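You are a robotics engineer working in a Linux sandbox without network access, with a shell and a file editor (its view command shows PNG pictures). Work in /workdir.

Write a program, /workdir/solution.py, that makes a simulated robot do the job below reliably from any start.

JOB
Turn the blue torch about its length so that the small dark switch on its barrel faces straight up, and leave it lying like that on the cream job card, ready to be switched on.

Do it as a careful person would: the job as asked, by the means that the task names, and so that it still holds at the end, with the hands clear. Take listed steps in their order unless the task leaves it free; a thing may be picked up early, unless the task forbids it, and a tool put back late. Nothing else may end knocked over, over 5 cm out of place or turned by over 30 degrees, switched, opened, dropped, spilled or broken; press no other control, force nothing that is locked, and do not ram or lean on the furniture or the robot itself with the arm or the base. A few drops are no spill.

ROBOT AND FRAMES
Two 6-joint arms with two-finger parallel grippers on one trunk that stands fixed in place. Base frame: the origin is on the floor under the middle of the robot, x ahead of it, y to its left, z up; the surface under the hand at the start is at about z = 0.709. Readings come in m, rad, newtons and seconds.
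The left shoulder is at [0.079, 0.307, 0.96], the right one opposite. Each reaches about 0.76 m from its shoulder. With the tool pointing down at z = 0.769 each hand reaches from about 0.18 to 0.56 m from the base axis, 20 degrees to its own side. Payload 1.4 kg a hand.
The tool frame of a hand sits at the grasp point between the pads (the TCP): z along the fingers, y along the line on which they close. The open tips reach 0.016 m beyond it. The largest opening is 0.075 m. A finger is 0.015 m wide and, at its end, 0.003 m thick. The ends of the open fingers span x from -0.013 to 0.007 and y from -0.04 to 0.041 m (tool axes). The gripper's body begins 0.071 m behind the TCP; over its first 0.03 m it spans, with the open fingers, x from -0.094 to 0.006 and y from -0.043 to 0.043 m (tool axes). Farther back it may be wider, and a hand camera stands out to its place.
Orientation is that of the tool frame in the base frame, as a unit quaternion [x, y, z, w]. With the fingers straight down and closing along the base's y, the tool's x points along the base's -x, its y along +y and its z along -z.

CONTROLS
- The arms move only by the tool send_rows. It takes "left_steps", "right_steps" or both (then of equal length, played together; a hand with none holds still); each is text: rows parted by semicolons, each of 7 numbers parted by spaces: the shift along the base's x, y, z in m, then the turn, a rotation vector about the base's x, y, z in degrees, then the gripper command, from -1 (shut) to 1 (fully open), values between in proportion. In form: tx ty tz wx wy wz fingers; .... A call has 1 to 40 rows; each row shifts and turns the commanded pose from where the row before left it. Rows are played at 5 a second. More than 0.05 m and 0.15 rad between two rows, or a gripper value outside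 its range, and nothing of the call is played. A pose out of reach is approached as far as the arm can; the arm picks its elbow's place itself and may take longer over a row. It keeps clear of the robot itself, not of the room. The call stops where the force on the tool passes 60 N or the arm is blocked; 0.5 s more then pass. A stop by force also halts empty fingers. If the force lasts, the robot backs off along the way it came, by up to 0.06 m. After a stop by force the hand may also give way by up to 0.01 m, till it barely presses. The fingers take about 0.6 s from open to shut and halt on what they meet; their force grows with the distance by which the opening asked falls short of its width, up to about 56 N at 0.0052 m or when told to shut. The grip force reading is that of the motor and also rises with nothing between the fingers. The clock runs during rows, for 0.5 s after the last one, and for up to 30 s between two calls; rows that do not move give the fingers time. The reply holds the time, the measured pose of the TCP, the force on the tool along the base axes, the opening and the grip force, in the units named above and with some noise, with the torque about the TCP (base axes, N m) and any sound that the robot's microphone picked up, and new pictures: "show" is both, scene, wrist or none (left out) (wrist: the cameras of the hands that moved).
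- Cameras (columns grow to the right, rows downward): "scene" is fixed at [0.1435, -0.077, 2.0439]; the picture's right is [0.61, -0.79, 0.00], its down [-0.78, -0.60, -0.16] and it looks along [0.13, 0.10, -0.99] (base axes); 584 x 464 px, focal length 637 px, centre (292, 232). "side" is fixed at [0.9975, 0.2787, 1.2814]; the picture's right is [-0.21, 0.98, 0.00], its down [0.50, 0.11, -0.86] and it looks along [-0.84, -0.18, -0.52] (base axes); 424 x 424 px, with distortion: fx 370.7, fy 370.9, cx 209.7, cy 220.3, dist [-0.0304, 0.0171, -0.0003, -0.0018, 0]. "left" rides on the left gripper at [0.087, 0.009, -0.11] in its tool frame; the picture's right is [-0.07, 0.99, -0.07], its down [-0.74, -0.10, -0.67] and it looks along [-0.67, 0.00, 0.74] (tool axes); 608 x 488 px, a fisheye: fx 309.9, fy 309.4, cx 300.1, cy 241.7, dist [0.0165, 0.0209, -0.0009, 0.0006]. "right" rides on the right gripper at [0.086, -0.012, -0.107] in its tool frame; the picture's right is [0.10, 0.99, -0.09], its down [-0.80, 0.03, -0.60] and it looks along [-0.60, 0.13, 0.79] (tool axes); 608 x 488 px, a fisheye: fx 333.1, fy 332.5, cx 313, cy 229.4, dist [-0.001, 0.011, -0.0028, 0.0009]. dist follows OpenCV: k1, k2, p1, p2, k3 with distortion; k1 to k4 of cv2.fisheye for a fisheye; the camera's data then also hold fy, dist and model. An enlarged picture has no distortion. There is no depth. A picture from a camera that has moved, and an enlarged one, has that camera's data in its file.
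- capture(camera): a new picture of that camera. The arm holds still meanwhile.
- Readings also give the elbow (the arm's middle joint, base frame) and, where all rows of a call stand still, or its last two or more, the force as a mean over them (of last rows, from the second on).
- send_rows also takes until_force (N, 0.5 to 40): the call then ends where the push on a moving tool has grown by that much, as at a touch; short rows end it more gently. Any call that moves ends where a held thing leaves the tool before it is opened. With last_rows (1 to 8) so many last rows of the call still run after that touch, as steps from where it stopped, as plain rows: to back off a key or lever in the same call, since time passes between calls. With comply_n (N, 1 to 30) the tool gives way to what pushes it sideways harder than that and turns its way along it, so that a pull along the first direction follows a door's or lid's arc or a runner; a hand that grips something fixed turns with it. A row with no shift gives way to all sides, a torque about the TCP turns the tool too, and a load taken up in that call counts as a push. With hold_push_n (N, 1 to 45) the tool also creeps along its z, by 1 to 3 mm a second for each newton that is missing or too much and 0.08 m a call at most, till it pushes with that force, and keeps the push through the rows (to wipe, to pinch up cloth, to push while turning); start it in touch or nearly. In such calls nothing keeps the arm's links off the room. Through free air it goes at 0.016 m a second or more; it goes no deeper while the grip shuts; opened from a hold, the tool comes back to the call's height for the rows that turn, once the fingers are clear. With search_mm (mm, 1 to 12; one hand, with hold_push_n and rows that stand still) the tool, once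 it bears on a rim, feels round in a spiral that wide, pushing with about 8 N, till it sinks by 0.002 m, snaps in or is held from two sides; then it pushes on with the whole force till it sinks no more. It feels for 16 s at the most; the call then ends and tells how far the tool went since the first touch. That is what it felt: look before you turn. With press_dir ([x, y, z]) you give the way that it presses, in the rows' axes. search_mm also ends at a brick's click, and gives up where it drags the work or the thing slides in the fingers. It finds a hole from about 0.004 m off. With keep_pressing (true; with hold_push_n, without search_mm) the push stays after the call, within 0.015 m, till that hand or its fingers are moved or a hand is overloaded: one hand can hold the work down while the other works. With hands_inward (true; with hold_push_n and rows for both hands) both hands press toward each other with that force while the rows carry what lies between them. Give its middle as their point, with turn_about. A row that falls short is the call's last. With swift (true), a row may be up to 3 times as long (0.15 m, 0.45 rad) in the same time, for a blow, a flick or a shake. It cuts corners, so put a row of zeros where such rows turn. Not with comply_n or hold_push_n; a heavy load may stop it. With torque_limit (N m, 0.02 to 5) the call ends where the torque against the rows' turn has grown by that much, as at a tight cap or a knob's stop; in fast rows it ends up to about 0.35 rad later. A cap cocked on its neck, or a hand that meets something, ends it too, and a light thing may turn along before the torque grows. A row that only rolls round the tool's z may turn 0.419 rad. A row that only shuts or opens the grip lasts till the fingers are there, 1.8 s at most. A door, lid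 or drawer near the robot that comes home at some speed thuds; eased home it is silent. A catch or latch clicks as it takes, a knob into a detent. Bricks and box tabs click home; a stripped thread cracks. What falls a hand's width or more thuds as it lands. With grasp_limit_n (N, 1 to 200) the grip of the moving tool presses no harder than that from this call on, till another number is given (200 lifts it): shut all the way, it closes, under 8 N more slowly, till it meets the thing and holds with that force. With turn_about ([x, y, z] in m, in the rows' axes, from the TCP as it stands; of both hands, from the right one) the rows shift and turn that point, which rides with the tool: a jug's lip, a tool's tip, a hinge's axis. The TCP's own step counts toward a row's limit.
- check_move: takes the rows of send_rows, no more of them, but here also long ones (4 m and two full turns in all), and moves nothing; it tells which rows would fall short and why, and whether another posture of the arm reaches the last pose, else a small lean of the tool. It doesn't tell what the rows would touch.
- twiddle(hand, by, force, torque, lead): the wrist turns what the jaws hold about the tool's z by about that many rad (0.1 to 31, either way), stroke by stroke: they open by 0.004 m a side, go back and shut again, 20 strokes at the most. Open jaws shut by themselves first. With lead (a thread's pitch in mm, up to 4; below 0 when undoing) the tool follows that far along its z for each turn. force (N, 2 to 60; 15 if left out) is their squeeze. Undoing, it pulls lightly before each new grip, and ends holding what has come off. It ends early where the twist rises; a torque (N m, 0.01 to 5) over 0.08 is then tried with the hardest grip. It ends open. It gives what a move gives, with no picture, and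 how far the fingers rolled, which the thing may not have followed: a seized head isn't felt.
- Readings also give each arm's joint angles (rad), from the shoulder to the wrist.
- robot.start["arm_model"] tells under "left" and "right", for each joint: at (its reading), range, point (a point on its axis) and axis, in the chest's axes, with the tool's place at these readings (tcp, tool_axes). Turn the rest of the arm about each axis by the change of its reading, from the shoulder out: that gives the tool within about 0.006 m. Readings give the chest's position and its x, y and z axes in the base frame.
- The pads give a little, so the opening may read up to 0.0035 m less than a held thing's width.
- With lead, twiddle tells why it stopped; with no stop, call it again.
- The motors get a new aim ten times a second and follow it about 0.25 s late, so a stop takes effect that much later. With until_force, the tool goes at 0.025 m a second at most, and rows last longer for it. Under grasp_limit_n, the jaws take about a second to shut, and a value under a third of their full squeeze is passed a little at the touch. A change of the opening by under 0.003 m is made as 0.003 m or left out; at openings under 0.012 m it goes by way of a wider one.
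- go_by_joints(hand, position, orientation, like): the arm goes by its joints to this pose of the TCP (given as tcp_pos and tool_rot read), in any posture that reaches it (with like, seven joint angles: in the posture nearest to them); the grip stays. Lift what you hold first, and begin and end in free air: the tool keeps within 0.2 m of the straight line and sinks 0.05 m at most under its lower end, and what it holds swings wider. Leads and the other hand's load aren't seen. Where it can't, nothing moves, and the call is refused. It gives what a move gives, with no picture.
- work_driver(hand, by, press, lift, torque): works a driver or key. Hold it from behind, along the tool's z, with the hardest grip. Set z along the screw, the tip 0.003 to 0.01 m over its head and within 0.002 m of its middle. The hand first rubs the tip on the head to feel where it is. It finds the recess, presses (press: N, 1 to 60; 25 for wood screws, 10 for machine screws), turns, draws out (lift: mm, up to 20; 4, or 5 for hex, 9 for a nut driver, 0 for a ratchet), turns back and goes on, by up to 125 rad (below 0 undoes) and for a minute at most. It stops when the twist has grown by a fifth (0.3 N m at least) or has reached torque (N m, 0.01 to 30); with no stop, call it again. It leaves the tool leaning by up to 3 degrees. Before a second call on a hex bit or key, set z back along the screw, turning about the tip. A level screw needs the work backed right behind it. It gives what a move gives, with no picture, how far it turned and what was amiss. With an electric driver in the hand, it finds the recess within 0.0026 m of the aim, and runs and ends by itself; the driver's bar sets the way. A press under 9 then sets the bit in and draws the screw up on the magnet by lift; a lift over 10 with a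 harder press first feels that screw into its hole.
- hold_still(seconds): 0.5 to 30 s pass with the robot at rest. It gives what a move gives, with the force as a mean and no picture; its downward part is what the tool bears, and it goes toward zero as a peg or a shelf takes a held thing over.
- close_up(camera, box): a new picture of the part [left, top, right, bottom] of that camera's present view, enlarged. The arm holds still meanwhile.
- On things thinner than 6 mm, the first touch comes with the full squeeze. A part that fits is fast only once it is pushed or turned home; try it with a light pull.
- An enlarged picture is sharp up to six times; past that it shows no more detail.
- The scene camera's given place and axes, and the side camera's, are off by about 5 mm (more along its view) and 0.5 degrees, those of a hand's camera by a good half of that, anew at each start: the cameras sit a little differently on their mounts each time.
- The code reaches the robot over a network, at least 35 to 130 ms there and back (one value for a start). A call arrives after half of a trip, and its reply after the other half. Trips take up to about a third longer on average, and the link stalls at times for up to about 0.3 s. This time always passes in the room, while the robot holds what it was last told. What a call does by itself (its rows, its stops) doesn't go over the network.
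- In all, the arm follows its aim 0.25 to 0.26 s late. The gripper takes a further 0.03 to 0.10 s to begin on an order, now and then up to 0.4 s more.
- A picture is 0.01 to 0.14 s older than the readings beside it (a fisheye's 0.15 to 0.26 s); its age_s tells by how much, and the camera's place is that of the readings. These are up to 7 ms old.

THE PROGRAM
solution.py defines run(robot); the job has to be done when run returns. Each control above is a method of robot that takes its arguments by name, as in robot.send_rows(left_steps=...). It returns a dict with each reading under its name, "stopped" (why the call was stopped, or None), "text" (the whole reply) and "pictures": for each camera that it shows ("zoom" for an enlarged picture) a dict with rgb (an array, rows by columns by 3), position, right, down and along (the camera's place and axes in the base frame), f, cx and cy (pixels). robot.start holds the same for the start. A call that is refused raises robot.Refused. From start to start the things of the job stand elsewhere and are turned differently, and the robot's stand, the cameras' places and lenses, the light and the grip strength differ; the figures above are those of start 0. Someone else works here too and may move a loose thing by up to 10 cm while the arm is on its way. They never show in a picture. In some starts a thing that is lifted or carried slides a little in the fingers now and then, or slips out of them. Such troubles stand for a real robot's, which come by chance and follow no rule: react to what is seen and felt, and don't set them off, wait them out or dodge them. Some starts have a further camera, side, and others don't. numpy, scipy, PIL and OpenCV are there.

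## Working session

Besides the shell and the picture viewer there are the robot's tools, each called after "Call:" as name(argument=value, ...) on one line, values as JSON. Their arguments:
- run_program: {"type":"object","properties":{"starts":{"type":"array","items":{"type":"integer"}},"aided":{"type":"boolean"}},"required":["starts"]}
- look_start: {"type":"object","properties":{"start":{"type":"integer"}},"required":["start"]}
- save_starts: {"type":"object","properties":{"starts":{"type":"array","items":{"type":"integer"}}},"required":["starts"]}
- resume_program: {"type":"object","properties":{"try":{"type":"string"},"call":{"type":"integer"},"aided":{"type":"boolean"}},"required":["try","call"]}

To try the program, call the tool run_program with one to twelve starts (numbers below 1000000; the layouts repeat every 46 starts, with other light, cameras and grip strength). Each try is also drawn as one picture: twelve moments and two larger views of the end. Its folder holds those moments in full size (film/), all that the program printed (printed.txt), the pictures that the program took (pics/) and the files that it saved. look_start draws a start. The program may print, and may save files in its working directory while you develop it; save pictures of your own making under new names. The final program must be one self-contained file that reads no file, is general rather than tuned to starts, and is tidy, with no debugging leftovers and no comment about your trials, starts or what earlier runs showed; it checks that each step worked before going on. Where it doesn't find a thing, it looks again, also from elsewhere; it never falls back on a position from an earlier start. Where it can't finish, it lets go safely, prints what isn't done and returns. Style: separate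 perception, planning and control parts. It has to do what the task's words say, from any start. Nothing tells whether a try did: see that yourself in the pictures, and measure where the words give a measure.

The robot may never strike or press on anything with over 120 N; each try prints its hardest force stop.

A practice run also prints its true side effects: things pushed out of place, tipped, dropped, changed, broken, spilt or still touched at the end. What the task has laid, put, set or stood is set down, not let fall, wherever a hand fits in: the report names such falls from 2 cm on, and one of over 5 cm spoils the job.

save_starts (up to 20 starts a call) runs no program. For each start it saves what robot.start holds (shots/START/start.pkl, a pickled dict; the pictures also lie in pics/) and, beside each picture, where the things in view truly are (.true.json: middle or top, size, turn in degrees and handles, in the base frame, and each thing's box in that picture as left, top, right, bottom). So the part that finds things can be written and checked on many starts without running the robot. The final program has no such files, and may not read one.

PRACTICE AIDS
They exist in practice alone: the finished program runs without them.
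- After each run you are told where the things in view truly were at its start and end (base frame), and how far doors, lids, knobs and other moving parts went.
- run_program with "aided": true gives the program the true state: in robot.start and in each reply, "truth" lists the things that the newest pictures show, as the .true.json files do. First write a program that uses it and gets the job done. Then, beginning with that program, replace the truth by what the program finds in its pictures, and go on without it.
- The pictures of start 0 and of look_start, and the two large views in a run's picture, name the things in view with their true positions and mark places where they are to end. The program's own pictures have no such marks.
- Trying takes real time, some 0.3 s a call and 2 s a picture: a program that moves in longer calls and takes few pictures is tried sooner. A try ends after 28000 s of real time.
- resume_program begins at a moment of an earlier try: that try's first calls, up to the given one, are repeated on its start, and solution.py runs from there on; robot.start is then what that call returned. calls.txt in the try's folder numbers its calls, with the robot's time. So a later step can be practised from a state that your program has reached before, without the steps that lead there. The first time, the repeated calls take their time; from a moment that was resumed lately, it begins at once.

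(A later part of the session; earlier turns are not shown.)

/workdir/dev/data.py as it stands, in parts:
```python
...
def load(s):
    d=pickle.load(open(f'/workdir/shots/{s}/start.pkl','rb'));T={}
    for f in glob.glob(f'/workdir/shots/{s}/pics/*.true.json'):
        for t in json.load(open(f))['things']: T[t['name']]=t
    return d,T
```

```bash
cd /workdir && ls src; cat src/p0*.py src/p2*.py
```

```text
p0_geometry.py
p1_perception.py
p2_planning.py
p3_control.py
p4_job.py
"""Lay the blue torch on the cream job card with its switch on top."""

from collections import Counter
from contextlib import suppress
from dataclasses import dataclass, replace

import cv2
import numpy as np
from scipy import ndimage
from scipy.optimize import least_squares
from scipy.spatial.transform import Rotation

# ======================================================================
# Geometry. Poses are 4 x 4 matrices; most functions take stacks of them.
# ======================================================================

DEG = np.pi / 180
X, Y, Z = np.eye(3)
SIDES = {"left": 1, "right": -1}
REAL_JOINTS = [0, 1, 3, 4, 5, 6]
FINGERS_DOWN = np.diag([-1.0, 1.0, -1.0, 1.0])
TIP_REACH = 0.016
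FULL_OPENING = 0.075


def wrap(angle):
    return (angle + np.pi) % (2 * np.pi) - np.pi


def norm(vectors):
    return np.linalg.norm(vectors, axis=-1)


def unit(vectors):
    return vectors / (norm(vectors)[..., None] + 1e-12)


def angle_about(axis, start, end):
    """Signed angle from start to end, seen along axis."""
    along = (start * end).sum(-1) - (start @ axis) * (end @ axis)
    return np.arctan2(np.cross(start, end) @ axis, along)


def shift(x=0.0, y=0.0, z=0.0):
    offset = np.stack(np.broadcast_arrays(x, y, z), -1)
    pose = np.tile(np.eye(4), offset.shape[:-1] + (1, 1))
    pose[..., :3, 3] = offset
    return pose


def turn(axis, angle, point=(0.0, 0.0, 0.0)):
    x, y, z = axis
    twist = np.array([[0, -z, y, 0], [z, 0, -x, 0], [-y, x, 0, 0], [0, 0, 0, 0.0]])
    twist[:3, 3] = -twist[:3, :3] @ point
    angle = np.asarray(angle)[..., None, None]
    return np.eye(4) + np.sin(angle) * twist + (1 - np.cos(angle)) * (twist @ twist)


def make_pose(position, rotation):
    pose = np.eye(4)
    pose[:3, :3], pose[:3, 3] = rotation.as_matrix(), position
    return pose


def apply(pose, points):
    return points @ np.swapaxes(pose[..., :3, :3], -1, -2) + pose[..., None, :3, 3]


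class Arm:
    """Kinematics of one arm: a swivel, three parallel hinges and a two-axis wrist."""

    def __init__(self, start, side):
        model = start["arm_model"][side]
        chest = np.array(start["chest position"])
        self.side = side
        self.zero = np.array(model["at"])[REAL_JOINTS]
        self.limits = np.array(model["range"])[REAL_JOINTS]
        self.axes = unit(np.array(model["axis"])[REAL_JOINTS])
        self.points = np.array(model["point"])[REAL_JOINTS] + chest
        self.tool = make_pose(model["tcp"] + chest, Rotation.from_matrix(np.transpose(model["tool_axes"])))
        self.wrist = self.points[4] + self.axes[4] * ((self.points[5] - self.points[4]) @ self.axes[4])

    def pose(self, joints):
        pose = self.tool
        for i in reversed(range(6)):
            pose = turn(self.axes[i], joints[..., i] - self.zero[i], self.points[i]) @ pose
        return pose

    def jacobian(self, joints, point=(0.0, 0.0, 0.0)):
        """How a point, given in the tool frame, moves with each joint."""
        return apply(self.pose(joints + 1e-4 * np.eye(6)) - self.pose(joints), np.array([point]))[:, 0].T / 1e-4

    def _in_plane(self, vectors):
        """Vectors as complex numbers that the hinges turn by a phase."""
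        return vectors @ Z + 1j * (vectors @ np.cross(self.axes[1], Z))

    def _bend_at_zero(self):
        upper, fore = self._in_plane(np.diff(self.points[1:4], axis=0))
        return np.angle(fore / upper)

    def solve(self, pose):
        """Elbow-up joint angles for a tool pose; slack() tells whether they are usable."""
        axes, points = self.axes, self.points
        motion = pose @ np.linalg.inv(self.tool)
        wrist = apply(motion, self.wrist[None])[..., 0, :]
        swivel = angle_about(axes[0], self.wrist - points[0], wrist - points[0])
        motion = turn(axes[0], -swivel, points[0]) @ motion
        wrist = apply(motion, self.wrist[None])[..., 0, :]
        last_axis = motion[..., :3, :3] @ axes[5]
        pitch = np.angle(self._in_plane(last_axis) / self._in_plane(axes[5]))
        upper, fore = self._in_plane(np.diff(points[1:4], axis=0))
        span = self._in_plane(wrist - points[1]) - self._in_plane(self.wrist - points[3]) * np.exp(1j * pitch)
        cosine = (abs(span) ** 2 - abs(upper) ** 2 - abs(fore) ** 2) / (2 * abs(upper * fore))
        elbow = np.arccos(np.clip(cosine, -1, 1)) - self._bend_at_zero()
        shoulder = np.angle(span / (upper + fore * np.exp(1j * elbow)))
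        motion = turn(axes[1], -pitch) @ motion
        sway = angle_about(axes[4], axes[5], motion[..., :3, :3] @ axes[5])
        motion = turn(axes[4], -sway) @ motion
        spin = angle_about(axes[5], axes[4], motion[..., :3, :3] @ axes[4])
        return self.zero + np.stack([swivel, shoulder, elbow, pitch - shoulder - elbow, sway, spin], -1)

    def slack(self, joints):
        """Angle left before a joint meets its end or the elbow is all but straight."""
        to_ends = np.minimum(joints - self.limits[:, 0], self.limits[:, 1] - joints).min(-1)
        return np.minimum(to_ends, joints[..., 2] - self.zero[2] + self._bend_at_zero() - 0.2)


# ======================================================================
# Planning
# ======================================================================

# The torch rests on one of ten flats, and the switch sits over the edge between two of them. With the switch
# straight up the torch stands on an edge, and it stays there only if it is chocked: its heel, the lowest point of
# the head, stands on the bench hard by the card, and the head leans a little on the card's edge.
FLAT = 36 * DEG
BEST_REST = -FLAT / 2
HEEL = np.array([-0.26, 0, -0.132])
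CHOCK_LEANS = np.array([0.7, 2.5]) * DEG
CHOCK_TAIL_LIFT = 1 * DEG
CHOCK_CROSSINGS = np.array([20, 28, 36, 43]) * DEG
CHOCK_RUN_UP = 0.012
CHOCK_PUSH = 0.003
MOST_CHOCKS = 24
MOST_RESTS = 14
MOST_CARD_DRIFT = np.array([0.033, 20 * DEG])
MOST_LEAN = 27 * DEG
CARRY_HEIGHT = RIM_HEIGHT + 0.013
TURN_HEIGHT = 0.02

# Balls that cover the hand above its fingers, in the tool frame: (x, y, z, radius). The first is the camera.
HAND_BALLS = np.array([
    (0.09, 0, -0.125, 0.02), (0.04, 0, -0.13, 0.012), (-0.044, 0, -0.165, 0.055), (-0.044, 0, -0.24, 0.045),
    (-0.09, 0.04, -0.08, 0.02), (-0.09, -0.04, -0.08, 0.02), (-0.005, 0.04, -0.08, 0.018),
    (-0.005, -0.04, -0.08, 0.018), (-0.04, 0, -0.04, 0.02)])
WRIST, WRIST_BERTH = HAND_BALLS[2:3, :3], 0.095
SPINE = np.outer(np.array([0.08, 0.24, 0.5, 0.97]) - 0.5, X)
OPEN_TIPS = np.array([(0, 0.04, TIP_REACH), (0, -0.04, TIP_REACH)])


@dataclass(frozen=True)
class Part:
    """Where to hold the torch. Station and radius are in torch lengths; depths are of the fingertips past its axis."""
    station: float
    radius: float
    depth: float
    least_depth: float


WAIST = Part(0.46, 0.092, 0.0105, 0.003)
TAIL = Part(SWITCH_SPAN[1] + 0.1, 0.092, 0.0105, 0.003)
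HEAD = Part(0.17, 0.132, 0.009, -0.005)


@dataclass
class Placement:
    """pose is the torch's. A chocked torch crosses one of the card's long edges; any other lies on a flat."""
    pose: np.ndarray
    cost: float
    edge: int | None = None


@dataclass
class Grasp:
    """pose is the hand's, in the torch's level frame; onward is the best placement that the grasp allows."""
    part: Part
    lean: float
    depth: float
    pose: np.ndarray
    cost: float
    onward: Placement


class History:
    """What has been tried so far, and how far that has pushed the card (x, y, yaw)."""

    def __init__(self):
        self.failed_grasps, self.chocks = Counter(), Counter()
        self.card_drift = np.zeros(3)
        self.rests_in_a_row = 0
        self.chock_lean = CHOCK_LEANS.mean()

    def note_topple(self, onto_card):
        """Lean less after a chocked torch has toppled onto the card, and more after it has toppled away."""
        self.chock_lean = np.clip(self.chock_lean + (-0.25 if onto_card else 0.5) * DEG, *CHOCK_LEANS)

    @property
    def laid_down(self):
        return self.rests_in_a_row + self.chocks.total() > 0

    @property
    def spent(self):
        """How much of the allowance for attempts and for pushing the card is used up."""
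        drift = np.array([norm(self.card_drift[:2]), abs(self.card_drift[2])]) / MOST_CARD_DRIFT
        return max(self.chocks.total() / MOST_CHOCKS, self.rests_in_a_row / MOST_RESTS, *drift)


def hinge(shortfall):
    return np.maximum(shortfall, 0)


def roll_of(pose):
    return np.arctan2(pose[..., 2, 1], pose[..., 2, 2])


def nearest_rest(roll):
    return BEST_REST + np.round((roll - BEST_REST) / FLAT) * FLAT


def grid(*choices):
    return [column.ravel() for column in np.meshgrid(*choices, indexing="ij")]


def line(start, end, stride):
    """Poses at most stride metres and 3 * stride rad apart on the straight way to end, without start."""
    rotation = Rotation.from_matrix(end[:3, :3] @ start[:3, :3].T).as_rotvec()
    stretch = end[:3, 3] - start[:3, 3]
    share = np.linspace(0, 1, int(max(norm(stretch), norm(rotation) / 3) / stride) + 2)[1:]
    poses = turn(unit(rotation), share * norm(rotation)) @ start
    poses[:, :3, 3] = start[:3, 3] + np.outer(share, stretch)
    return poses


def upward(pose):
    """The way up in the plane of a hand's fingers."""
    across = pose[..., :3, 1]
    return unit(Z - across * across[..., 2:])


def raised(pose, height):
    return shift(*np.moveaxis(upward(pose) * height, -1, 0)) @ pose


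def hover(pose):
    """Where the hand's camera sees the whole torch that the hand holds at pose."""
    return raised(pose, 0.055) @ shift(z=-0.025)


class Planner:
    """Chooses poses for one arm. Poses are true ones; joint angles are as the arm reads them."""

    def __init__(self, arm, survey, history):
        self.arm, self.survey, self.history = arm, survey, history
        self.sign = SIDES[arm.side]
        self.obstacles, self.bumps = None, []
        self.random = np.random.default_rng(0)

    def joints_for(self, pose):
        return self.arm.solve(pose) - self.survey.joint_offsets(self.arm.side)

    def pose_at(self, joints):
        return self.arm.pose(joints + self.survey.joint_offsets(self.arm.side))

    def slack(self, pose):
        joints = self.arm.solve(pose)
        return np.minimum(self.arm.slack(joints - self.survey.joint_offsets(self.arm.side)),
                          self.arm.slack(joints) + 0.15)

    def room(self, pose):
        """Least distance of the hand from the bench and the robot itself."""
        centres = apply(pose, HAND_BALLS[:, :3])
        x, y, z = np.moveaxis(centres, -1, 0)
        base = self.arm.points[0]
        beam = np.maximum(x - base[0] - 0.095, z - self.arm.points[1, 2] + 0.095)
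        shoulder = np.hypot(x - base[0], y - base[1]) - 0.07
        return (np.min([z - self.survey.bench, beam, shoulder, x - base[0]], axis=0) - HAND_BALLS[:, 3]).min(-1)

    def clearance(self, pose):
        """Least distance of the hand from what may stand on the bench."""
        return (self.obstacles.distance(apply(pose, HAND_BALLS[:, :3])) - HAND_BALLS[:, 3]).min(-1)

    def free_air(self, pose):
        """Least distance of hand and open fingers from anything, wherever on the bench the torch may lie."""
        tips = apply(pose, OPEN_TIPS)
        under_tips = np.minimum(self.obstacles.distance(tips), tips[..., 2] - self.survey.bench - 0.06)
        return np.min([self.room(pose), self.clearance(pose), under_tips.min(-1)], axis=0)

    def effort(self, pose):
        """Cost of working at a pose and above it; infinite where the arm can't."""
        slack = np.min([self.slack(stop) for stop in (pose, hover(pose), shift(z=CARRY_HEIGHT) @ pose)], axis=0)
        room = np.minimum(self.room(pose), self.room(hover(pose)))
        cost = 6 * hinge(0.25 - slack) + 120 * hinge(0.015 - self.clearance(pose)) + 100 * hinge(0.025 - room)
        wrist = apply(pose, WRIST)
        cost += 800 * hinge(WRIST_BERTH - self.obstacles.distance(wrist))[..., 0]
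        for bump in self.bumps:
            cost += 800 * hinge(0.035 - norm(wrist - apply(bump, WRIST)))[..., 0]
        return np.where((slack > 0.015) & (room > 0.006), cost, np.inf)

    def route(self, start, end):
        """Joint waypoints on a short curve to end that keeps clear of things."""
        if self.obstacles is None:
            return [end]
        bulges = self.random.normal(size=(200, 6)) * np.outer(np.linspace(0, 1, 200), [0.1, 0.4, 0.4, 0.4, 0.1, 0])
        share = np.linspace(0, 1, 25)[:, None, None]
        joints = start + share * (end - start) + 4 * share * (1 - share) * bulges
        danger = 300 * hinge(0.045 - self.free_air(self.pose_at(joints))) + 100 * hinge(0.03 - self.arm.slack(joints))
        costs = (norm(np.diff(joints, axis=0)) * (1 + danger[1:] ** 2)).sum(0)
        return joints[1:, costs.argmin()]

    def reach(self, pose):
        return norm((pose[:3, 3] - self.arm.points[0])[:2])

    def _inward(self, pose):
        return unit((self.arm.points[0] - pose[:3, 3]) * [1, 1, 0])

    def way_down(self, pose):
        """The direction in which to aim the soft arm so that it presses straight down when it meets the bench."""
        return unit(np.clip(2.5 * self.reach(pose) - 0.5, 0, 0.9) * self._inward(pose) - Z)

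    def way_up(self, pose):
        """Poses that take the fingers off the torch, drawn back toward the shoulder where the arm is too short."""
        pulls = shift(*np.outer(self._inward(pose), np.arange(0, 0.04, 0.004)))
        options = pulls @ np.array([raised(pose, 0.03), hover(pose)])[:, None]
        return options[[0, 1], np.minimum(self.slack(options), 0).argmax(1)]

    def _about_base(self, radius, bearing, height, pitch, lean=0.0, spin=0.0):
        base = shift(*self.arm.points[0, :2]) @ turn(Z, bearing) @ shift(radius, 0, height)
        return base @ turn(Y, -pitch) @ turn(X, lean) @ turn(Z, spin) @ FINGERS_DOWN

    def lookouts(self):
        """High postures near the shoulder from which the hand's camera sweeps the bench; the first is for parking."""
        radius, bearing, rise, pitch = np.transpose([
            (0.21, 23, 0.04, 0), (0.3, -25, 0.1, 30), (0.25, -35, 0.06, 8), (0.26, -65, 0.08, 15)])
        height = self.arm.points[1, 2] + rise
        return self.arm.solve(self._about_base(radius, self.sign * bearing * DEG, height, pitch * DEG))

    def viewpoint(self, card, torch, earlier, least_height):
        """Joint angles, unlike the earlier ones, at which the hand's camera sees the card and if it can the torch."""
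        toward = angle_about(Z, X, card.centre - self.arm.points[0])
        low = [0.2, toward - 0.6, self.survey.bench + least_height, -0.2, -0.55, -1.5]
        high = [0.6, toward + 0.6, self.survey.bench + 0.32, 1.0, 0.55, 1.5]
        poses = self._about_base(*self.random.uniform(low, high, (20000, 6)).T)
        outward = self.sign * poses[:, 1, 3]
        safe = (self.slack(poses) > 0.12) & (self.free_air(poses) > 0.04) & (outward > -0.12) & (outward < 0.38)
        poses = np.concatenate([poses[safe], self.pose_at(self.lookouts())])
        joints = self.joints_for(poses)
        novelty = np.min([norm(joints - other) for other in earlier], axis=0)
        framing = 12 * np.minimum(self._view_margin(poses, card.landmarks()), least_height)
        framing += 0.5 * (self._view_margin(poses, torch.landmarks()) > 0.12)
        return joints[np.argmax(np.minimum(novelty, 1.5) + framing - 4 * norm(poses[:, :3, 3] - card.centre))]

    @staticmethod
    def _view_margin(poses, points):
        """Least angle by which points stay inside the hand camera's picture and clear of the gripper."""
        x, y, z = np.moveaxis(unit(apply(np.linalg.inv(poses), points) - HAND_BALLS[0, :3]), -1, 0)
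        down, aside = np.arctan2(-x, z), abs(np.arcsin(y))
        past_gripper = np.maximum(0.6 - down, aside - 0.75 * down + 0.1)
        return np.min([down + 0.02, 0.8 - aside, past_gripper], axis=0).min(-1)

    def lies_open(self, torch, card):
        """Whether no tray's wall can be in the fingers' way."""
        barrel = torch.axis_points([WAIST.station, TAIL.station])
        return card.margin(barrel).min() > 0 or self.obstacles.free_radius(barrel).min() > 0.04

    def grasps(self, torch, card):
        """Grasps from which the torch can be put down again, best first.

        Leaning by half a flat at taking and the other way at putting down rolls the torch on by one flat.
        Beside a wall only upright fingers fit round the barrel, and only leaning ones get at the head.
        """
        torch = replace(torch, roll=nearest_rest(torch.roll))
        if self.lies_open(torch, card):
            barrel_costs, head_costs = (0, 0.3), (14, 14)
        else:
            barrel_costs, head_costs = (0, 22), (26, 14)
        flip, pitch = grid([0, np.pi], np.arange(-10, 56, 4) * DEG)
        grasps = []
        for lean in (0, -FLAT / 2, FLAT / 2):
            switch_at_finger = abs(np.cos(torch.roll - lean)) < np.sin(42 * DEG)
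            for part, part_costs in ((TAIL if switch_at_finger else WAIST, barrel_costs), (HEAD, head_costs)):
                depth = part.depth - 0.01 * abs(lean)
                poses = (shift((part.station - 0.5) * torch.length) @ turn(X, lean) @ turn(Z, flip) @ turn(Y, -pitch)
                         @ FINGERS_DOWN @ shift(z=depth / np.cos(pitch) - TIP_REACH))
                costs = self.effort(torch.level_pose() @ poses) + flip / 2 + abs(pitch - 18 * DEG)
                costs += part_costs[lean != 0] + 5 * self.history.failed_grasps[part, lean]
                for pose, cost in zip(poses[np.isfinite(costs)], costs[np.isfinite(costs)]):
                    for onward in self.placements(turn(X, -torch.roll) @ pose, torch, card, 1):
                        grasps.append(Grasp(part, lean, depth, pose, cost + onward.cost, onward))
        return sorted(grasps, key=lambda grasp: grasp.cost)

    def placements(self, hold, torch, card, count):
        """So many of the best ways to put the torch down. hold is the hand's pose in the torch's frame."""
        upright = -angle_about(X, Z, -hold[:3, 2])
        options = [self._rests(upright, torch, card)]
        if abs(upright) < MOST_LEAN and self.history.laid_down and self.history.spent < 1:
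            options.append(self._chocks(upright, torch, card))
        poses, costs, edges = map(np.concatenate, zip(*options))
        roll = roll_of(poses)
        next_grasp = poses @ turn(X, np.copysign(FLAT / 2, roll) - roll + upright) @ hold
        swing = abs(angle_about(Z, torch.pose()[:3, 0], poses[:, :3, 0]))
        costs += np.where(swing < 100 * DEG, 0.3 * swing, np.inf) + 25 * norm((poses[:, :3, 3] - card.centre)[:, :2])
        costs += self.effort(poses @ hold) + np.minimum(self.effort(next_grasp) / 2, 3)
        costs += 300 * hinge(0.025 - self.obstacles.free_radius(apply(poses, SPINE * torch.length))).sum(-1)
        return [Placement(poses[i], costs[i], edges[i]) for i in np.argsort(costs)[:count] if np.isfinite(costs[i])]

    def _rests(self, upright, torch, card):
        """Poses on a flat: on the card or, for the other arm to go on from, between the arms."""
        rests = nearest_rest(upright) + FLAT * np.array([-1, 0, 1])
        along, aside = grid(np.array([-0.22, -0.15, -0.09, -0.04, 0.05]) * torch.length, [0, -0.02, 0.02])
        roll, swing = grid(rests[abs(rests - upright) < MOST_LEAN], np.arange(-90, 91, 10) * DEG)
        heading = turn(Z, torch.yaw + swing)
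        on_card = shift(*card.centre) @ heading @ shift(along, aside)[:, None]
        between_arms = shift(*grid([0.35, 0.5], [-0.08, -0.02]), card.centre[2])[:, None] @ heading
        poses = (np.concatenate([on_card, between_arms]) @ shift(z=RESTING_HEIGHT * torch.length)
                 @ turn(Y, RESTING_PITCH) @ turn(X, roll))
        overhang = hinge(0.012 - card.margin(apply(poses, SPINE * torch.length)))
        wanted = BEST_REST if self.history.spent >= 1 else 0
        costs = 20 + np.minimum(overhang @ [10, 150, 900, 100], 40) + 12 * abs(wrap(roll - wanted)) / FLAT
        return poses.reshape(-1, 4, 4), costs.ravel(), np.full(costs.size, None)

    def _chocks(self, upright, torch, card):
        """Poses with the switch up, the heel at an edge of the card and the barrel over the card."""
        edge, way, crossing, along = grid([-1, 1], [-1, 1], CHOCK_CROSSINGS, [-0.025, -0.012, 0, 0.012])
        heel = HEEL * torch.length
        across = -card.size[1] / 2 - heel[0] * np.sin(crossing)
        poses = (card.pose() @ turn(Z, edge * np.pi / 2) @ shift(across, way * along, RESTING_HEIGHT * torch.length)
                 @ turn(Z, way * (np.pi / 2 - crossing)) @ turn(Y, RESTING_PITCH)
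                 @ turn(Y, -CHOCK_TAIL_LIFT, heel) @ turn(X, way * self.history.chock_lean, heel))
        from_corner = card.size[0] / 2 - abs(along + heel[0] * np.cos(crossing))
        drift = self.history.card_drift
        drifted = np.column_stack([card.inward(edge)[:, :2] @ drift[:2], way * drift[2]]) / MOST_CARD_DRIFT
        costs = drifted @ [3, 2] + 0.3 * np.array([self.history.chocks[self.arm.side, index] for index in edge])
        costs += 100 * abs(across) + 8 * (abs(upright) > FLAT / 3)
        return poses, np.where(from_corner > 0.01, costs, np.inf), edge
```

```bash
cd /workdir && cat src/p3*.py; cat dev/hooks.py dev/tune_body.py
```

```text
# ======================================================================
# Control
# ======================================================================

GRIP_FORCE = 40
JOINT_FRICTION = np.array([0.1, 0.65, 0.4, 0.2, 0.25, 0.15]) * DEG
JOINT_STIFFNESS = np.array([80, 80, 80, 10, 10, 10])
FRICTION_ONSET = 0.6 * DEG
TRIM_GAIN = 0.6
MOST_TRIM = 4 * DEG
SHOULDER = np.eye(6)[1]
LIFT_OFF = 0.006
LOAD_WEIGHT = 2
CREEP_STEP = 0.004
DRAG_STEP = 0.0015
DRAG_FORCE = 3
TOUCH_FORCE = 5


class Setback(Exception):
    """A step did not work; the job looks again and retries."""


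class Hand:
    """Moves one arm.

    Its soft joints stop short of their aim. So each is aimed ahead in the way it is heading,
    and a trim takes up what the tool still misses its goal by.
    """

    def __init__(self, robot, planner):
        self.robot, self.planner = robot, planner
        self.arm, self.side = planner.arm, planner.arm.side
        self.opening, self.heading = FULL_OPENING, np.zeros(6)
        self.standoff = 0.0
        self._read(robot.start)
        self._aim_where_it_is()

    @property
    def pose(self):
        return self.planner.pose_at(self.joints)

    @property
    def miss(self):
        return (self.planner.pose_at(self.goal) - self.pose)[:3, 3]

    def _read(self, reply):
        rotation = Rotation.from_quat(reply[f"{self.side}_tool_rot"])
        self.joints = self.arm.solve(make_pose(reply[f"{self.side}_tcp_pos"], rotation))
        self.width = reply[f"{self.side}_grip_width"]
        self.support = reply[f"{self.side}_ft_force"][2]

    def _aim_where_it_is(self):
        self.goal, self.trim = self.joints, np.zeros(6)
        self.aim = self.arm.pose(self.joints + JOINT_FRICTION * self.heading)

    def _rows(self, aims):
        aims = np.array([self.aim, *aims])
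        rotations = Rotation.from_matrix(aims[:, :3, :3])
        turns = (rotations[1:] * rotations[:-1].inv()).as_rotvec(degrees=True)
        fingers = np.full(len(turns), 2 * self.opening / FULL_OPENING - 1)
        rows = np.column_stack([np.diff(aims[:, :3, 3], axis=0), turns, fingers])
        return {f"{self.side}_steps": "; ".join(" ".join(f"{value:.6f}" for value in row) for row in rows)}

    def _send(self, aims, **options):
        for first in range(0, len(aims), 40):
            batch = aims[first:first + 40]
            reply = self.robot.send_rows(**self._rows(batch), **options)
            self._read(reply)
            self.aim = self.arm.pose(self.joints) if reply["stopped"] else batch[-1]
            if bumped := "leant on" in reply["text"]:
                self.planner.bumps.append(self.pose)
            if reply["stopped"] or bumped:
                self.goal, self.trim, self.heading = self.joints, np.zeros(6), np.zeros(6)
                raise Setback(f"the {self.side} arm stopped: {reply['stopped'] or 'it touched something'}")

    def _follow(self, waypoints, pace, trim):
        """Ease through joint waypoints at about pace rad a row while the trim changes to the given one."""
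        waypoints = np.vstack([self.goal, waypoints])
        distance = np.append(0, np.cumsum(abs(np.diff(waypoints, axis=0)).max(1) + 1e-6))
        aims = [self.aim]
        for share in np.sin(np.linspace(0, np.pi / 2, int(distance[-1] / pace) + 3)[1:]) ** 2:
            joints = np.array([np.interp(share * distance[-1], distance, angles) for angles in waypoints.T])
            self.heading = np.clip(self.heading + (joints - self.goal) / FRICTION_ONSET, -1, 1)
            self.goal = joints
            ahead = JOINT_FRICTION * self.heading + self.trim + share * (trim - self.trim)
            aims.extend(line(aims[-1], self.arm.pose(np.clip(joints + ahead, *self.arm.limits.T)), 0.045))
        self.trim = trim
        self._send([*aims[1:], aims[-1]])

    def _trim_for(self, force, point):
        """The trim with which a point, given in the tool frame, exerts a force."""
        return force @ self.arm.jacobian(self.goal, point) / JOINT_STIFFNESS

    def can_reach(self, poses):
        reply = self.robot.check_move(**self._rows(self.arm.pose(self.planner.joints_for(np.array(poses)))))
        return f"{self.side} hand would fall short" not in reply

    def travel(self, joints):
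        self._follow(self.planner.route(self.goal, joints), 0.085, np.zeros(6))
        miss = norm(self.miss)
        self._aim_where_it_is()
        if miss > 0.05:
            raise Setback(f"the {self.side} arm did not get where it was sent")

    def glide(self, *poses):
        poses = np.array(poses)
        if self.planner.slack(poses).min() < -0.05:
            raise Setback(f"the {self.side} arm can't follow its path")
        trim = self.trim + TRIM_GAIN * np.linalg.pinv(self.arm.jacobian(self.goal)) @ self.miss
        self._follow(self.planner.joints_for(poses), 0.04, np.clip(trim, -MOST_TRIM, MOST_TRIM))

    def settle(self, pose, tolerance):
        """Go to a pose till the miss along each of the tool's axes is within tolerance."""
        for _ in range(6):
            self.glide(pose)
            if (abs(self.miss @ pose[:3, :3]) < tolerance).all():
                return

    def creep(self, pose, direction):
        """Go to a pose along a direction in short steps; gives the distance left where something holds the hand up."""
        def left():
            return (pose - self.pose)[:3, 3] @ direction

        def strain():
            return (self.aim - self.arm.pose(self.joints + JOINT_FRICTION * self.heading))[:3, 3] @ direction

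        most_strain = 0.004 + 0.03 * self.planner.reach(pose) ** 2
        asked, strains = left(), [strain()]
        for _ in range(int(asked / CREEP_STEP) + 6):
            asked = max(asked - CREEP_STEP, 0)
            self.glide(shift(*(-asked * direction)) @ pose)
            held_up = left() - asked > 0.002 and strain() - np.median(strains) > most_strain
            if held_up or left() < 0.0015:
                break
            strains.append(strain())
        return left()

    def drag(self, start, end, point):
        """Press a point of the load, given in the tool frame, on the bench and slide it along."""
        way = unit((end - start)[:3, 3])
        trim = self.trim + self._trim_for(DRAG_FORCE * (0.3 * way - Z), point)
        for pose in [start, *line(start, end, DRAG_STEP)]:
            self._follow([self.planner.joints_for(pose)], 0.04, trim)
            lag = apply(pose - self.pose, point[None])[0]
            if (end - pose)[:3, 3] @ way + lag @ way < 0:
                break
            error = self.planner.joints_for(shift(z=-lag[2]) @ pose) - self.joints
            trim = np.clip(trim + TRIM_GAIN * error, -2 * MOST_TRIM, 2 * MOST_TRIM)

    def lift_off(self):
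        """Take the load's weight, then rise by the shoulder alone: it lags most, and the other joints would drag the load."""
        height, step = self.pose[2, 3], LIFT_OFF / self.planner.reach(self.pose) * SHOULDER
        goal, trim = self.goal - step, self.trim + self._trim_for(LOAD_WEIGHT * Z, np.zeros(3))
        for steps in range(10):
            self._follow([goal], 0.04, trim - steps * step)
            if self.pose[2, 3] - height > 0.8 * LIFT_OFF:
                break

    def relax(self):
        """Stop pressing on whatever the hand touches."""
        self.goal, self.heading = self.joints, np.zeros(6)
        self._follow([self.goal], 0.04, np.zeros(6))

    def back_off(self, left):
        """If the fingertips bear on the bench so far short of their goal, lift them off and stay higher from now on."""
        if self.support > TOUCH_FORCE:
            self.standoff = min(self.standoff + left + 0.002, 0.004)
            self.relax()
            self.glide(raised(self.pose, 0.002))

    def open_to(self, opening):
        self.opening = min(opening, FULL_OPENING)
        self._send([self.aim] * 2)

    def shut(self):
        self.opening = 0.0
        self._send([self.aim] * 4, grasp_limit_n=GRIP_FORCE)




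# ---- practice logging (not part of the program)
import pickle as _pk, traceback as _tb, time as _time, sys as _sys
np.set_printoptions(precision=4, suppress=True, linewidth=200)
_run = run
_S = dict(truth={}, clock=0, views=[], moves=[], job=None, reply=None)
_OPT = dict()
def _mm(v): return str(np.round(np.asarray(v) * 1e3, 1))
def _dg(v): return str(np.round(np.asarray(v) / DEG, 1))
def _note(r):
    for t in r.get('truth', []): _S['truth'][t['name']] = t
    _S['clock'] = r.get('clock', _S['clock'])
class _Robot:
    def __init__(s, robot):
        s.r = robot; s.start = dict(robot.start); s.Refused = robot.Refused; _note(s.start)
        if _OPT.get('noside'): s.start['pictures'] = {k: v for k, v in s.start['pictures'].items() if k != 'side'}
    def __getattr__(s, n):
        def f(**kw):
            if _time.time() - _S.setdefault('t0', _time.time()) > _OPT.get('real', 1500): raise KeyboardInterrupt('real time guard')
            r = getattr(s.r, n)(**kw); _note(r)
            if n == 'send_rows': _S['reply'] = r
            ex = [l for l in r['text'].split('\n') if not l.startswith(('left_', 'right_', 'chest', 'clock')) and 'joints allow' not in l]
            if n != 'capture' and (r['stopped'] or ex) and ex != ['every row is in reach']: print('   !', n, r['stopped'], str(ex)[:220])
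            return r
        return f
def _wrap(cls, name, after):
    old = getattr(cls, name)
    def new(s, *a, **k):
        out = old(s, *a, **k); after(s, out, *a, **k); return out
    setattr(cls, name, new)
DEBUG = []
_fit = fit_torch
def fit_torch(*a):
    o = _fit(*a); DEBUG.append(o); return o
_ta = Survey._try_adding
def _tadd(s, view, found, unmoved):
    m = s.misfit; o = _ta(s, view, found, unmoved); print("  add", view.camera, list(found), unmoved, o and round(s.misfit - m, 1)); return o
Survey._try_adding = _tadd
def _terr(t):
    T = _S['truth'].get('torch'); s = f"{np.round(t.centre, 3)} yaw {t.yaw / DEG:.1f} pitch {t.pitch / DEG:.1f} roll {t.roll / DEG:.1f}"
    if T: s += f" | err {_mm(t.centre - T['centre'])} {wrap(t.yaw - (T['yaw'] + 180) * DEG) / DEG:.1f} tilt {T['tilt']}"
    return s
def _v(s, out, camera, picture, joints=None):
    s.n = len(_S['views']); j = _S['job']
    for d in _S['views']:
        if 'view' in d and not any(d['view'] is v for v, _ in j.survey.sightings): d['pose'] = d.pop('view').pose
    if s.n > _OPT.get('keep', 90): picture = None
    _S['views'].append(dict(camera=camera, picture=picture, joints=joints, truth=dict(_S['truth']), view=s, by=_sys._getframe(3).f_code.co_name,
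                            torch=j.torch and vars(j.torch), card=j.card and vars(j.card), bench=j.survey.bench, width=j.hands[camera].width if camera in SIDES else 0))
_wrap(View, '__init__', _v)
_wrap(Job, '__init__', lambda s, o, r: _S.update(job=s))
_wrap(Job, 'note_torch', lambda s, o, t, v: print(f"[{_S['clock']:.0f}] v{v[-1].n if v else ''} {v[-1].camera if v else ''} torch", _terr(s.torch), '' if s.switch_seen else 'unseen', f'sc {DEBUG[-1][1]:.2f}' if DEBUG else ''))
def _c(s, o, v):
    T = _S['truth'].get('job card'); print(f"      v{v.n} {v.camera} card {o}", np.round(s.card.centre, 3), _dg(s.card.yaw), f"| err {_mm(s.card.centre - T['centre'])}" if T else '')
_wrap(Job, 'spot_card', _c)
def _a(s, o):
    T = _S['truth']; V = s.survey.values
    print('survey bench %.4f L %.4f' % (s.survey.bench, s.survey.length), s.card.size, *([f"| err card {_mm(s.card.centre - T['job card']['centre'])} size {_mm(s.card.size - T['job card']['size'][:2])} L {s.survey.length / T['torch']['size'][0]:.3f}"] if 'job card' in T else []))
    for h in s.calibrated: print('  ', h, _dg(V[h]), _mm(V['mount', h][:3]), _dg(V['mount', h][3:]))
_wrap(Job, 'adopt_survey', _a)
_wrap(Job, 'choose_grasp', lambda s, g: print(f"grasp {s.hand.side} pitch {np.arcsin(g.pose[0, 2]) / DEG:.0f} lean {g.lean / DEG:.0f} flip {g.pose[0, 0] > 0} at {g.part.station:.2f} cost {g.cost:.1f} open {s.hand.planner.lies_open(s.torch, s.card)}"))
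_wrap(Job, 'watch_load', lambda s, h, h0: print('      hold', _mm(h[:3, 3] - h0[:3, 3]), 'aside %.1f' % ((np.linalg.inv(h) @ [h[0, 3], 0, 0, 1])[1] * 1e3), 'turn', _dg(Rotation.from_matrix(h[:3, :3] @ h0[:3, :3].T).as_rotvec())))
def _f(s): return f"F {_S['reply'][s.side + '_ft_force']} w {s.width:.4f}"
_wrap(Hand, 'settle', lambda s, o, p, *a, **k: print('      settle', _mm(s.pose[:3, 3] - p[:3, 3]), _f(s)))
_wrap(Hand, 'creep', lambda s, o, p, *a, **k: print('      creep', _mm(s.pose[:3, 3] - p[:3, 3]), _f(s), _S['truth'].get('torch', {}).get('foot_top_z', '')))
_wrap(Hand, 'shut', lambda s, o: print('      shut %.3f L' % (s.width / _S['job'].torch.length), _f(s)))
_wrap(Job, 'choose_placement', lambda s, o, h, ht: print(f"  place edge {o[0].edge} cost {o[0].cost:.1f}", _terr(Torch.at(o[0].pose, s.torch.length)).split('|')[0]))
_wrap(Hand, 'drag', lambda s, o, a, b, p: print('      drag', _mm(apply(s.pose - b, p[None])[0]), _f(s), 'tilt', _S['truth'].get('torch', {}).get('tilt', '')))
_wrap(Hand, 'relax', lambda s, o: print('      relax', _f(s), 'tilt', _S['truth'].get('torch', {}).get('tilt', '')))
_send = Hand._send
def _logsend(s, aims, **k):
    m = dict(side=s.side, q0=s.joints, aim0=s.arm.solve(s.aim), aims=s.arm.solve(np.array(aims)), opening=s.opening, by=[_sys._getframe(i).f_code.co_name for i in (1, 2, 3)])
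    try: _send(s, aims, **k)
    finally: _S['moves'].append(dict(m, q1=s.joints, width=s.width, F=_S['reply'][s.side + '_ft_force'], clock=_S['clock'], pose=s.pose, torch=_S['truth'].get('torch'), card=_S['truth'].get('job card')))
Hand._send = _logsend
def run(robot):
    t0 = _time.process_time()
    try: _run(_Robot(robot))
    except BaseException: _tb.print_exc(file=_sys.stdout)
    for v in _S['views']:
        if 'view' in v: v['pose'] = v.pop('view').pose
    j = _S['job']
    _pk.dump(dict(start=robot.start, views=_S['views'], moves=_S['moves'], values={k: v for k, v in j.survey.values.items() if not isinstance(k, View)}), open('log.pkl', 'wb'))
    print('clock', _S['clock'], 'cpu %.0f' % (_time.process_time() - t0), 'real %.0f' % (_time.time() - _S['t0']), 'views', len(_S['views']), 'moves', len(_S['moves']))
    print(' ' * 2500)
MOST_ROUNDS = min(MOST_ROUNDS, _OPT.get('rounds', 99))

def _tilt(): return _S['truth']['torch']['tilt']
def _cp(): return np.array(_S['truth']['job card']['centre']) @ _R['way'] * 1e3
_R = {}
def _state(s, tag):
    lag = apply(s.pose - _R['at'], _R['p'][None])[0]; t = Torch.at(s.pose @ np.linalg.inv(_R['hold']), 1)
    _R.update({k + tag: v for k, v in dict(t=_R['sg'] * (18 - _tilt()), d=lag @ _R['way'] * 1e3, z=lag[2] * 1e3, r=_R['sg'] * t.roll / DEG, up=3 - t.pitch / DEG, c=_cp() - _R['cp'], w=s.width * 1e3).items()})
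_chock = Job.chock
def _ch(s, placement, hold, level):
    _R.update(hold=hold, edge=placement.edge, sg=np.sign(Torch.at(placement.pose, 1).roll), side=s.hand.side, hp=np.arcsin(hold[0, 2]) / DEG, m0=len(_S['moves']), way=s.card.inward(placement.edge),
              at=shift(z=level - s.survey.bench) @ placement.pose @ hold, p=apply(np.linalg.inv(hold), HEEL[None] * s.torch.length)[0], flat=abs(hold[2, 1]) < .15)
    _R['cp'] = _cp(); _chock(s, placement, hold, level); _state(s.hand, '1')
Job.chock = _ch
_unclasp = Job.unclasp
def _un(s):
    if 't1' not in _R or 't2' in _R: return _unclasp(s)
    h = s.hand
    if _R['unload']: h._follow([h.goal], .04, h.trim + h._trim_for(DRAG_FORCE * .7 * Z, _R['p']))
    h.relax(); _state(h, '2'); w = h.width
    if _R['cage']: h.open_to(w + _R['cage'] * 1e-3); h.open_to(h.opening)
    _state(h, '3'); h.open_to(w + 0.022); _state(h, '4')
Job.unclasp = _un
MOST_CARD_DRIFT = np.array([.06, .7]); MOST_RESTS = 1000
def _params(rng):
    return dict(cross=rng.choice([32, 43]), lean=rng.choice([1., 2.]), lift=rng.choice([.6, 1.5]), force=3., over=rng.choice([0, 4]), cage=rng.choice([0, .7, 1.5]), unload=rng.choice([0, 1]))
def _run(robot, N=32):
    global MOST_CHOCKS, CHOCK_CROSSINGS, CHOCK_PUSH, CHOCK_TAIL_LIFT, DRAG_FORCE
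    MOST_CHOCKS = 1000; _OPT.update(keep=20, real=1800)
    job = Job(robot); job.first_look(); rng = np.random.default_rng(int(job.survey.bench * 1e6)); out = []; ok = True
    for k in range(2 * N):
        if len(out) >= N: break
        P = _params(rng); _R.clear(); _R.update(P)
        CHOCK_CROSSINGS, job.history.chock_lean, CHOCK_TAIL_LIFT, DRAG_FORCE, CHOCK_PUSH = np.array([P['cross']]) * DEG, P['lean'] * DEG, P['lift'] * DEG, P['force'], P['over'] * 1e-3
        try:
            if not ok: job.withdraw(); job.look_again()
            ok = False; up = job.on_card() and job.switch_up()
            if up:
                job.choose_grasp = lambda: next(g for g in job.hand.planner.grasps(job.torch, job.card) if g.lean == 0)
                try: job.pick()
                finally: del job.choose_grasp
                job.torch = replace(job.torch, roll=0); hold = np.linalg.solve(job.torch.pose(), job.hand.pose)
            else: job.choose_hand(); hold = job.pick()
            job.put_down(hold); ok = True
            if 't4' in _R:
                ts = [_tilt()]
                if abs(ts[0] - 18) < 12: robot.hold_still(seconds=30); ts.append(_tilt())
                _R.update(P, ts=[_R['sg'] * (18 - t) for t in ts], good=abs(ts[-1] - 18) < 9)
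                out.append(dict(_R)); _pk.dump(out, open('tune.pkl', 'wb'))
        except (Setback, robot.Refused, StopIteration) as e: print('Trying again', e)
    _pk.dump(out, open('tune.pkl', 'wb')); job.withdraw(); job.park()
```

```bash
cd /workdir/dev && grep -n "grasp_limit" x_*.py sol_old.py | head; cat t_tune.py t_lean.py; ls /workdir; python - <<'E'
import pickle,glob
f=sorted(glob.glob('/workdir/*/031*_21/log.pkl')+glob.glob('/workdir/*/031*21*/log.pkl'))
print(f)
L=pickle.load(open(f[0],'rb'))
print(L['moves'][-1]['torch']); print(L['moves'][-1]['card'])
E
```

```text
x_bal.py:95:            for f in (8, 3, 1): hand._send([hand.aim] * 2, grasp_limit_n=f)
x_chock.py:119:            for f in (8, 2): hand._send([hand.aim] * 3, grasp_limit_n=f)
sol_old.py:1182:        self._send([self.aim] * 4, grasp_limit_n=GRIP_FORCE)
import sys,pickle,glob,numpy as np
R=[]
for a in sys.argv[1].split(','):
    for f in sorted(glob.glob(f'/workdir/runs/{a}*/tune.pkl')):
        for r in pickle.load(open(f,'rb')): r['start']=int(f.split('/')[-2].split('start')[1]);r['out']=0 if r['good'] else np.sign(r['ts'][-1]);R.append(r)
if __name__=='__main__':
    F=[r for r in R if r['flat']]
    for k in sys.argv[2].split(';'):
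        V=[eval(k,dict(r,np=np)) for r in F]
        def f(v):
            o=np.array([r['out'] for r,x in zip(F,V) if x==v]);return f"{v}: {(o==-1).sum()}/{(o==0).sum()}/{(o==1).sum()} ({(o==0).mean()*100:.0f}%)"
        print(k,' | '.join(f(v) for v in sorted(set(V))))
    if len(sys.argv)>3:
        for r in F:
            if eval(sys.argv[3],dict(r)):
                g=lambda k,p=1:k+','.join(f"{r[k+t]:.{p}f}" for t in '1234')
                print(r['start'],r['side'][0]+str(r['edge']),f"x{r['cross']} l{r['lean']:.0f} o{r['over']} g{r['cage']} u{r['unload']} up{r['up2']:.1f}",g('d'),g('c',0),g('t',0),'>',int(r['ts'][-1]),'OK' if r['good'] else '')
import sys,re,glob,numpy as np
from collections import defaultdict
R=[]
for run in sys.argv[1:]:
  for f in sorted(glob.glob(f'/workdir/runs/{run}_start*/printed.txt')):
    sg=0;kind='None';st=int(re.search(r'start(\d+)',f)[1])
    for l in open(f).read().split('\n'):
        if l.startswith('grasp'): g=l.split();flat=g[5]!='0' and g[9]!='0.17'
        elif 'place edge' in l: kind=l.split()[2];roll=float(l.split()[-1])
        elif 'relax' in l: m=re.search(r'tilt (\d+)',l);t0=m and int(m[1]);sg=1
        elif l.startswith(('Trying','Setback')): sg=0
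        elif l.startswith('[') and sg:
            sg=0;m=re.search(r'tilt (\d+)',l);s=1 if roll>0 else -1
            if kind!='None' and m and t0: r=s*(18-int(m[1]));R.append((st,flat,abs(roll),s,s*(18-t0),0 if abs(r)<8 else np.sign(r)))
R=np.array(R,float);K=R[(R[:,1]>0)&(R[:,0]!=0)]
f=lambda k:f"{(k==-1).sum()}/{(k==0).sum()}/{(k==1).sum()}"
print('away/ok/onto')
for s in(1,-1): print('true lean, way',s,{int(t):f(K[(K[:,4]==t)&(K[:,3]==s),5]) for t in np.unique(K[:,4])},'bias',(K[K[:,3]==s,4]-K[K[:,3]==s,2]).mean().round(2),(K[K[:,3]==s,4]-K[K[:,3]==s,2]).std().round(2))
c=np.round(K[:,2]*2)/2
print('cmd',{float(t):f(K[c==t,5]) for t in np.unique(c)})
K=R[R[:,1]==0];print('vertex/head',{int(t):f(K[K[:,4]==t,5]) for t in np.unique(K[:,4])})
dev
pics
runs
shots
solution.py
src
start0
['/workdir/runs/031_start21/log.pkl']
{'name': 'torch', 'centre': [0.326, -0.054, 0.801], 'size': [0.173, 0.046, 0.046], 'yaw': 9.0, 'tilt': 33, 'foot_top_z': [0.769, 0.833], 'handles': [[0.302, -0.056, 0.796]]}
{'name': 'job card', 'centre': [0.308, -0.076, 0.778], 'size': [0.157, 0.112, 0.001], 'yaw': 142.0, 'tilt': 0, 'foot_top_z': [0.778, 0.778]}
```

```bash
cd /workdir/dev && python t_tune.py 031 "start;int(t2);(int(t2),c1>0.9)" "start in (21,34)"; ls -d ../runs/*/tune.pkl
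```

```text
start 21: 1/0/19 (0%) | 33: 1/0/9 (0%) | 34: 3/2/15 (10%) | 60: 2/3/12 (18%) | 68: 2/2/11 (13%) | 72: 5/2/10 (12%)
int(t2) -3: 2/0/0 (0%) | -2: 5/0/0 (0%) | -1: 5/0/0 (0%) | 0: 2/4/4 (40%) | 1: 0/3/32 (9%) | 2: 0/2/26 (7%) | 3: 0/0/8 (0%) | 4: 0/0/4 (0%) | 5: 0/0/1 (0%) | 6: 0/0/1 (0%)
(int(t2),c1>0.9) (-3, np.True_): 2/0/0 (0%) | (-2, np.False_): 1/0/0 (0%) | (-2, np.True_): 4/0/0 (0%) | (-1, np.True_): 5/0/0 (0%) | (0, np.False_): 1/1/0 (50%) | (0, np.True_): 1/3/4 (38%) | (1, np.False_): 0/1/6 (14%) | (1, np.True_): 0/2/26 (7%) | (2, np.False_): 0/0/3 (0%) | (2, np.True_): 0/2/23 (8%) | (3, np.False_): 0/0/3 (0%) | (3, np.True_): 0/0/5 (0%) | (4, np.True_): 0/0/4 (0%) | (5, np.True_): 0/0/1 (0%) | (6, np.True_): 0/0/1 (0%)
21 r-1 x43 l1 o4 g0.0 u0 up0.5 d3.0,2.3,2.3,1.9 c5,5,5,7 t1,1,1,18 > 18 
21 r-1 x32 l2 o4 g1.5 u1 up1.7 d3.4,5.3,5.7,4.6 c4,5,8,8 t2,2,15,15 > 15 
21 r-1 x32 l2 o0 g0.0 u1 up0.7 d1.9,1.7,1.7,1.7 c5,5,5,6 t1,1,1,18 > 18 
21 r1 x32 l1 o4 g0.0 u1 up1.2 d6.2,5.8,5.8,5.9 c9,9,9,12 t1,1,1,18 > 18 
21 r1 x32 l1 o4 g1.5 u1 up0.3 d5.3,5.2,5.1,5.1 c8,8,8,9 t1,1,5,18 > 18 
21 r-1 x43 l2 o4 g1.5 u0 up0.7 d4.3,5.7,6.9,7.5 c6,9,7,7 t2,2,18,18 > 18 
21 r-1 x32 l1 o0 g0.0 u1 up1.4 d-1.0,2.9,2.9,3.0 c0,3,3,4 t1,1,1,18 > 18 
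21 r1 x32 l1 o0 g0.0 u1 up1.2 d0.5,0.9,0.9,1.0 c4,6,6,7 t1,1,1,18 > 18 
21 r-1 x43 l2 o0 g0.0 u1 up1.2 d-0.4,-0.3,-0.3,-0.9 c1,2,2,5 t2,2,2,18 > 18 
21 r1 x32 l2 o0 g1.5 u1 up0.3 d1.2,0.7,1.2,1.2 c6,6,4,4 t2,2,18,18 > 18 
21 r-1 x43 l2 o0 g0.0 u0 up1.4 d-0.1,-1.4,-1.4,-1.5 c0,0,0,1 t3,3,3,18 > 18 
21 r-1 x32 l1 o0 g0.0 u0 up0.7 d-0.5,-0.6,-0.6,-0.6 c0,0,0,2 t1,1,1,18 > 18 
21 r-1 x43 l1 o4 g0.7 u1 up0.6 d2.8,5.6,6.3,5.8 c4,6,8,8 t2,1,14,14 > 14 
21 r-1 x43 l2 o0 g1.5 u0 up1.6 d2.2,1.2,0.7,0.8 c6,6,8,8 t3,4,15,15 > 15 
21 r-1 x32 l2 o0 g1.5 u1 up0.6 d0.1,1.1,1.4,1.4 c6,6,4,4 t0,0,18,18 > 18 
21 r-1 x43 l1 o4 g0.7 u0 up0.3 d4.9,4.5,5.1,3.5 c8,8,9,9 t1,1,15,14 > 14 
21 r-1 x43 l1 o4 g1.5 u0 up0.6 d3.5,3.4,2.3,2.3 c8,8,10,10 t-2,-2,-18,-18 > -18 
21 r1 x32 l2 o0 g0.7 u0 up0.8 d-0.2,-1.6,-1.9,-2.0 c1,1,-2,-2 t2,2,18,18 > 18 
21 r1 x32 l2 o4 g1.5 u1 up1.0 d4.7,3.8,3.7,3.7 c7,7,5,5 t2,1,18,18 > 18 
21 r1 x32 l1 o0 g0.7 u1 up1.2 d3.2,3.1,3.5,3.5 c6,6,4,4 t1,1,18,18 > 18 
34 r1 x32 l2 o0 g1.5 u1 up2.4 d0.2,1.7,2.1,2.6 c4,7,6,6 t2,1,18,18 > 18 
34 r-1 x32 l2 o0 g0.0 u0 up0.4 d0.9,0.5,0.5,0.8 c0,0,0,2 t3,3,3,18 > 18 
34 r-1 x43 l2 o4 g0.0 u1 up0.4 d2.6,2.5,2.5,2.6 c3,4,4,5 t1,1,1,18 > 18 
34 r-1 x43 l2 o4 g0.0 u1 up0.5 d4.4,4.0,4.0,3.7 c7,7,7,7 t-0,-0,-0,-0 > 0 OK
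34 r1 x32 l2 o0 g1.5 u0 up1.4 d-0.5,-1.6,-2.3,-2.2 c3,3,-1,-1 t3,3,18,18 > 18 
34 r1 x43 l2 o0 g0.0 u1 up0.6 d1.0,0.8,0.8,1.3 c2,3,3,4 t2,2,2,18 > 18 
34 r1 x32 l1 o4 g0.0 u1 up1.4 d4.2,4.5,4.5,5.6 c7,7,7,9 t1,1,1,18 > 18 
34 r-1 x32 l1 o0 g1.5 u1 up1.2 d1.8,-0.2,0.1,0.2 c2,2,-2,-2 t-0,1,18,18 > 18 
34 r-1 x43 l2 o4 g0.7 u0 up0.2 d4.3,3.2,3.2,3.9 c5,5,8,8 t-2,-2,-18,-18 > -18 
34 r1 x32 l1 o4 g1.5 u1 up1.9 d3.2,5.6,5.9,6.0 c5,8,6,6 t1,1,18,18 > 18 
34 r1 x43 l2 o0 g0.0 u0 up1.5 d0.2,-0.0,-0.0,-0.1 c7,7,7,9 t2,2,2,18 > 18 
34 r1 x43 l2 o4 g0.0 u1 up1.4 d1.9,3.4,3.4,2.6 c4,6,6,7 t2,2,2,18 > 18 
34 r-1 x43 l1 o0 g0.0 u0 up1.1 d0.3,-1.3,-1.3,-1.3 c1,1,1,2 t1,1,1,18 > 18 
34 r-1 x32 l2 o0 g1.5 u1 up0.4 d3.1,4.6,3.7,4.9 c2,4,8,8 t-3,-3,-18,-18 > -18 
34 r-1 x32 l1 o4 g0.0 u1 up1.1 d3.9,4.0,4.0,4.4 c3,4,4,6 t1,1,1,18 > 18 
34 r1 x43 l2 o0 g0.0 u0 up1.3 d-1.1,-1.1,-1.1,0.9 c4,4,4,6 t4,3,3,15 > 15 
34 r1 x43 l2 o4 g0.7 u1 up1.7 d3.7,5.7,5.8,5.8 c7,10,12,12 t-1,-1,-18,-18 > -18 
34 r-1 x32 l1 o0 g0.0 u0 up0.8 d0.1,0.2,0.2,-1.6 c8,8,8,9 t1,-0,-0,16 > 16 
34 r-1 x43 l1 o4 g1.5 u0 up1.3 d5.1,6.4,8.3,8.7 c5,6,6,6 t1,1,2,2 > 2 OK
34 r1 x32 l2 o4 g0.0 u1 up0.2 d2.6,0.8,0.8,1.1 c5,5,5,7 t6,6,6,18 > 18 
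../runs/022_start0/tune.pkl
../runs/022_start7/tune.pkl
../runs/023_start0/tune.pkl
../runs/023_start22/tune.pkl
../runs/023_start26/tune.pkl
../runs/024_start0/tune.pkl
../runs/024_start26/tune.pkl
../runs/031_start21/tune.pkl
../runs/031_start33/tune.pkl
../runs/031_start34/tune.pkl
../runs/031_start60/tune.pkl
../runs/031_start68/tune.pkl
../runs/031_start72/tune.pkl
```

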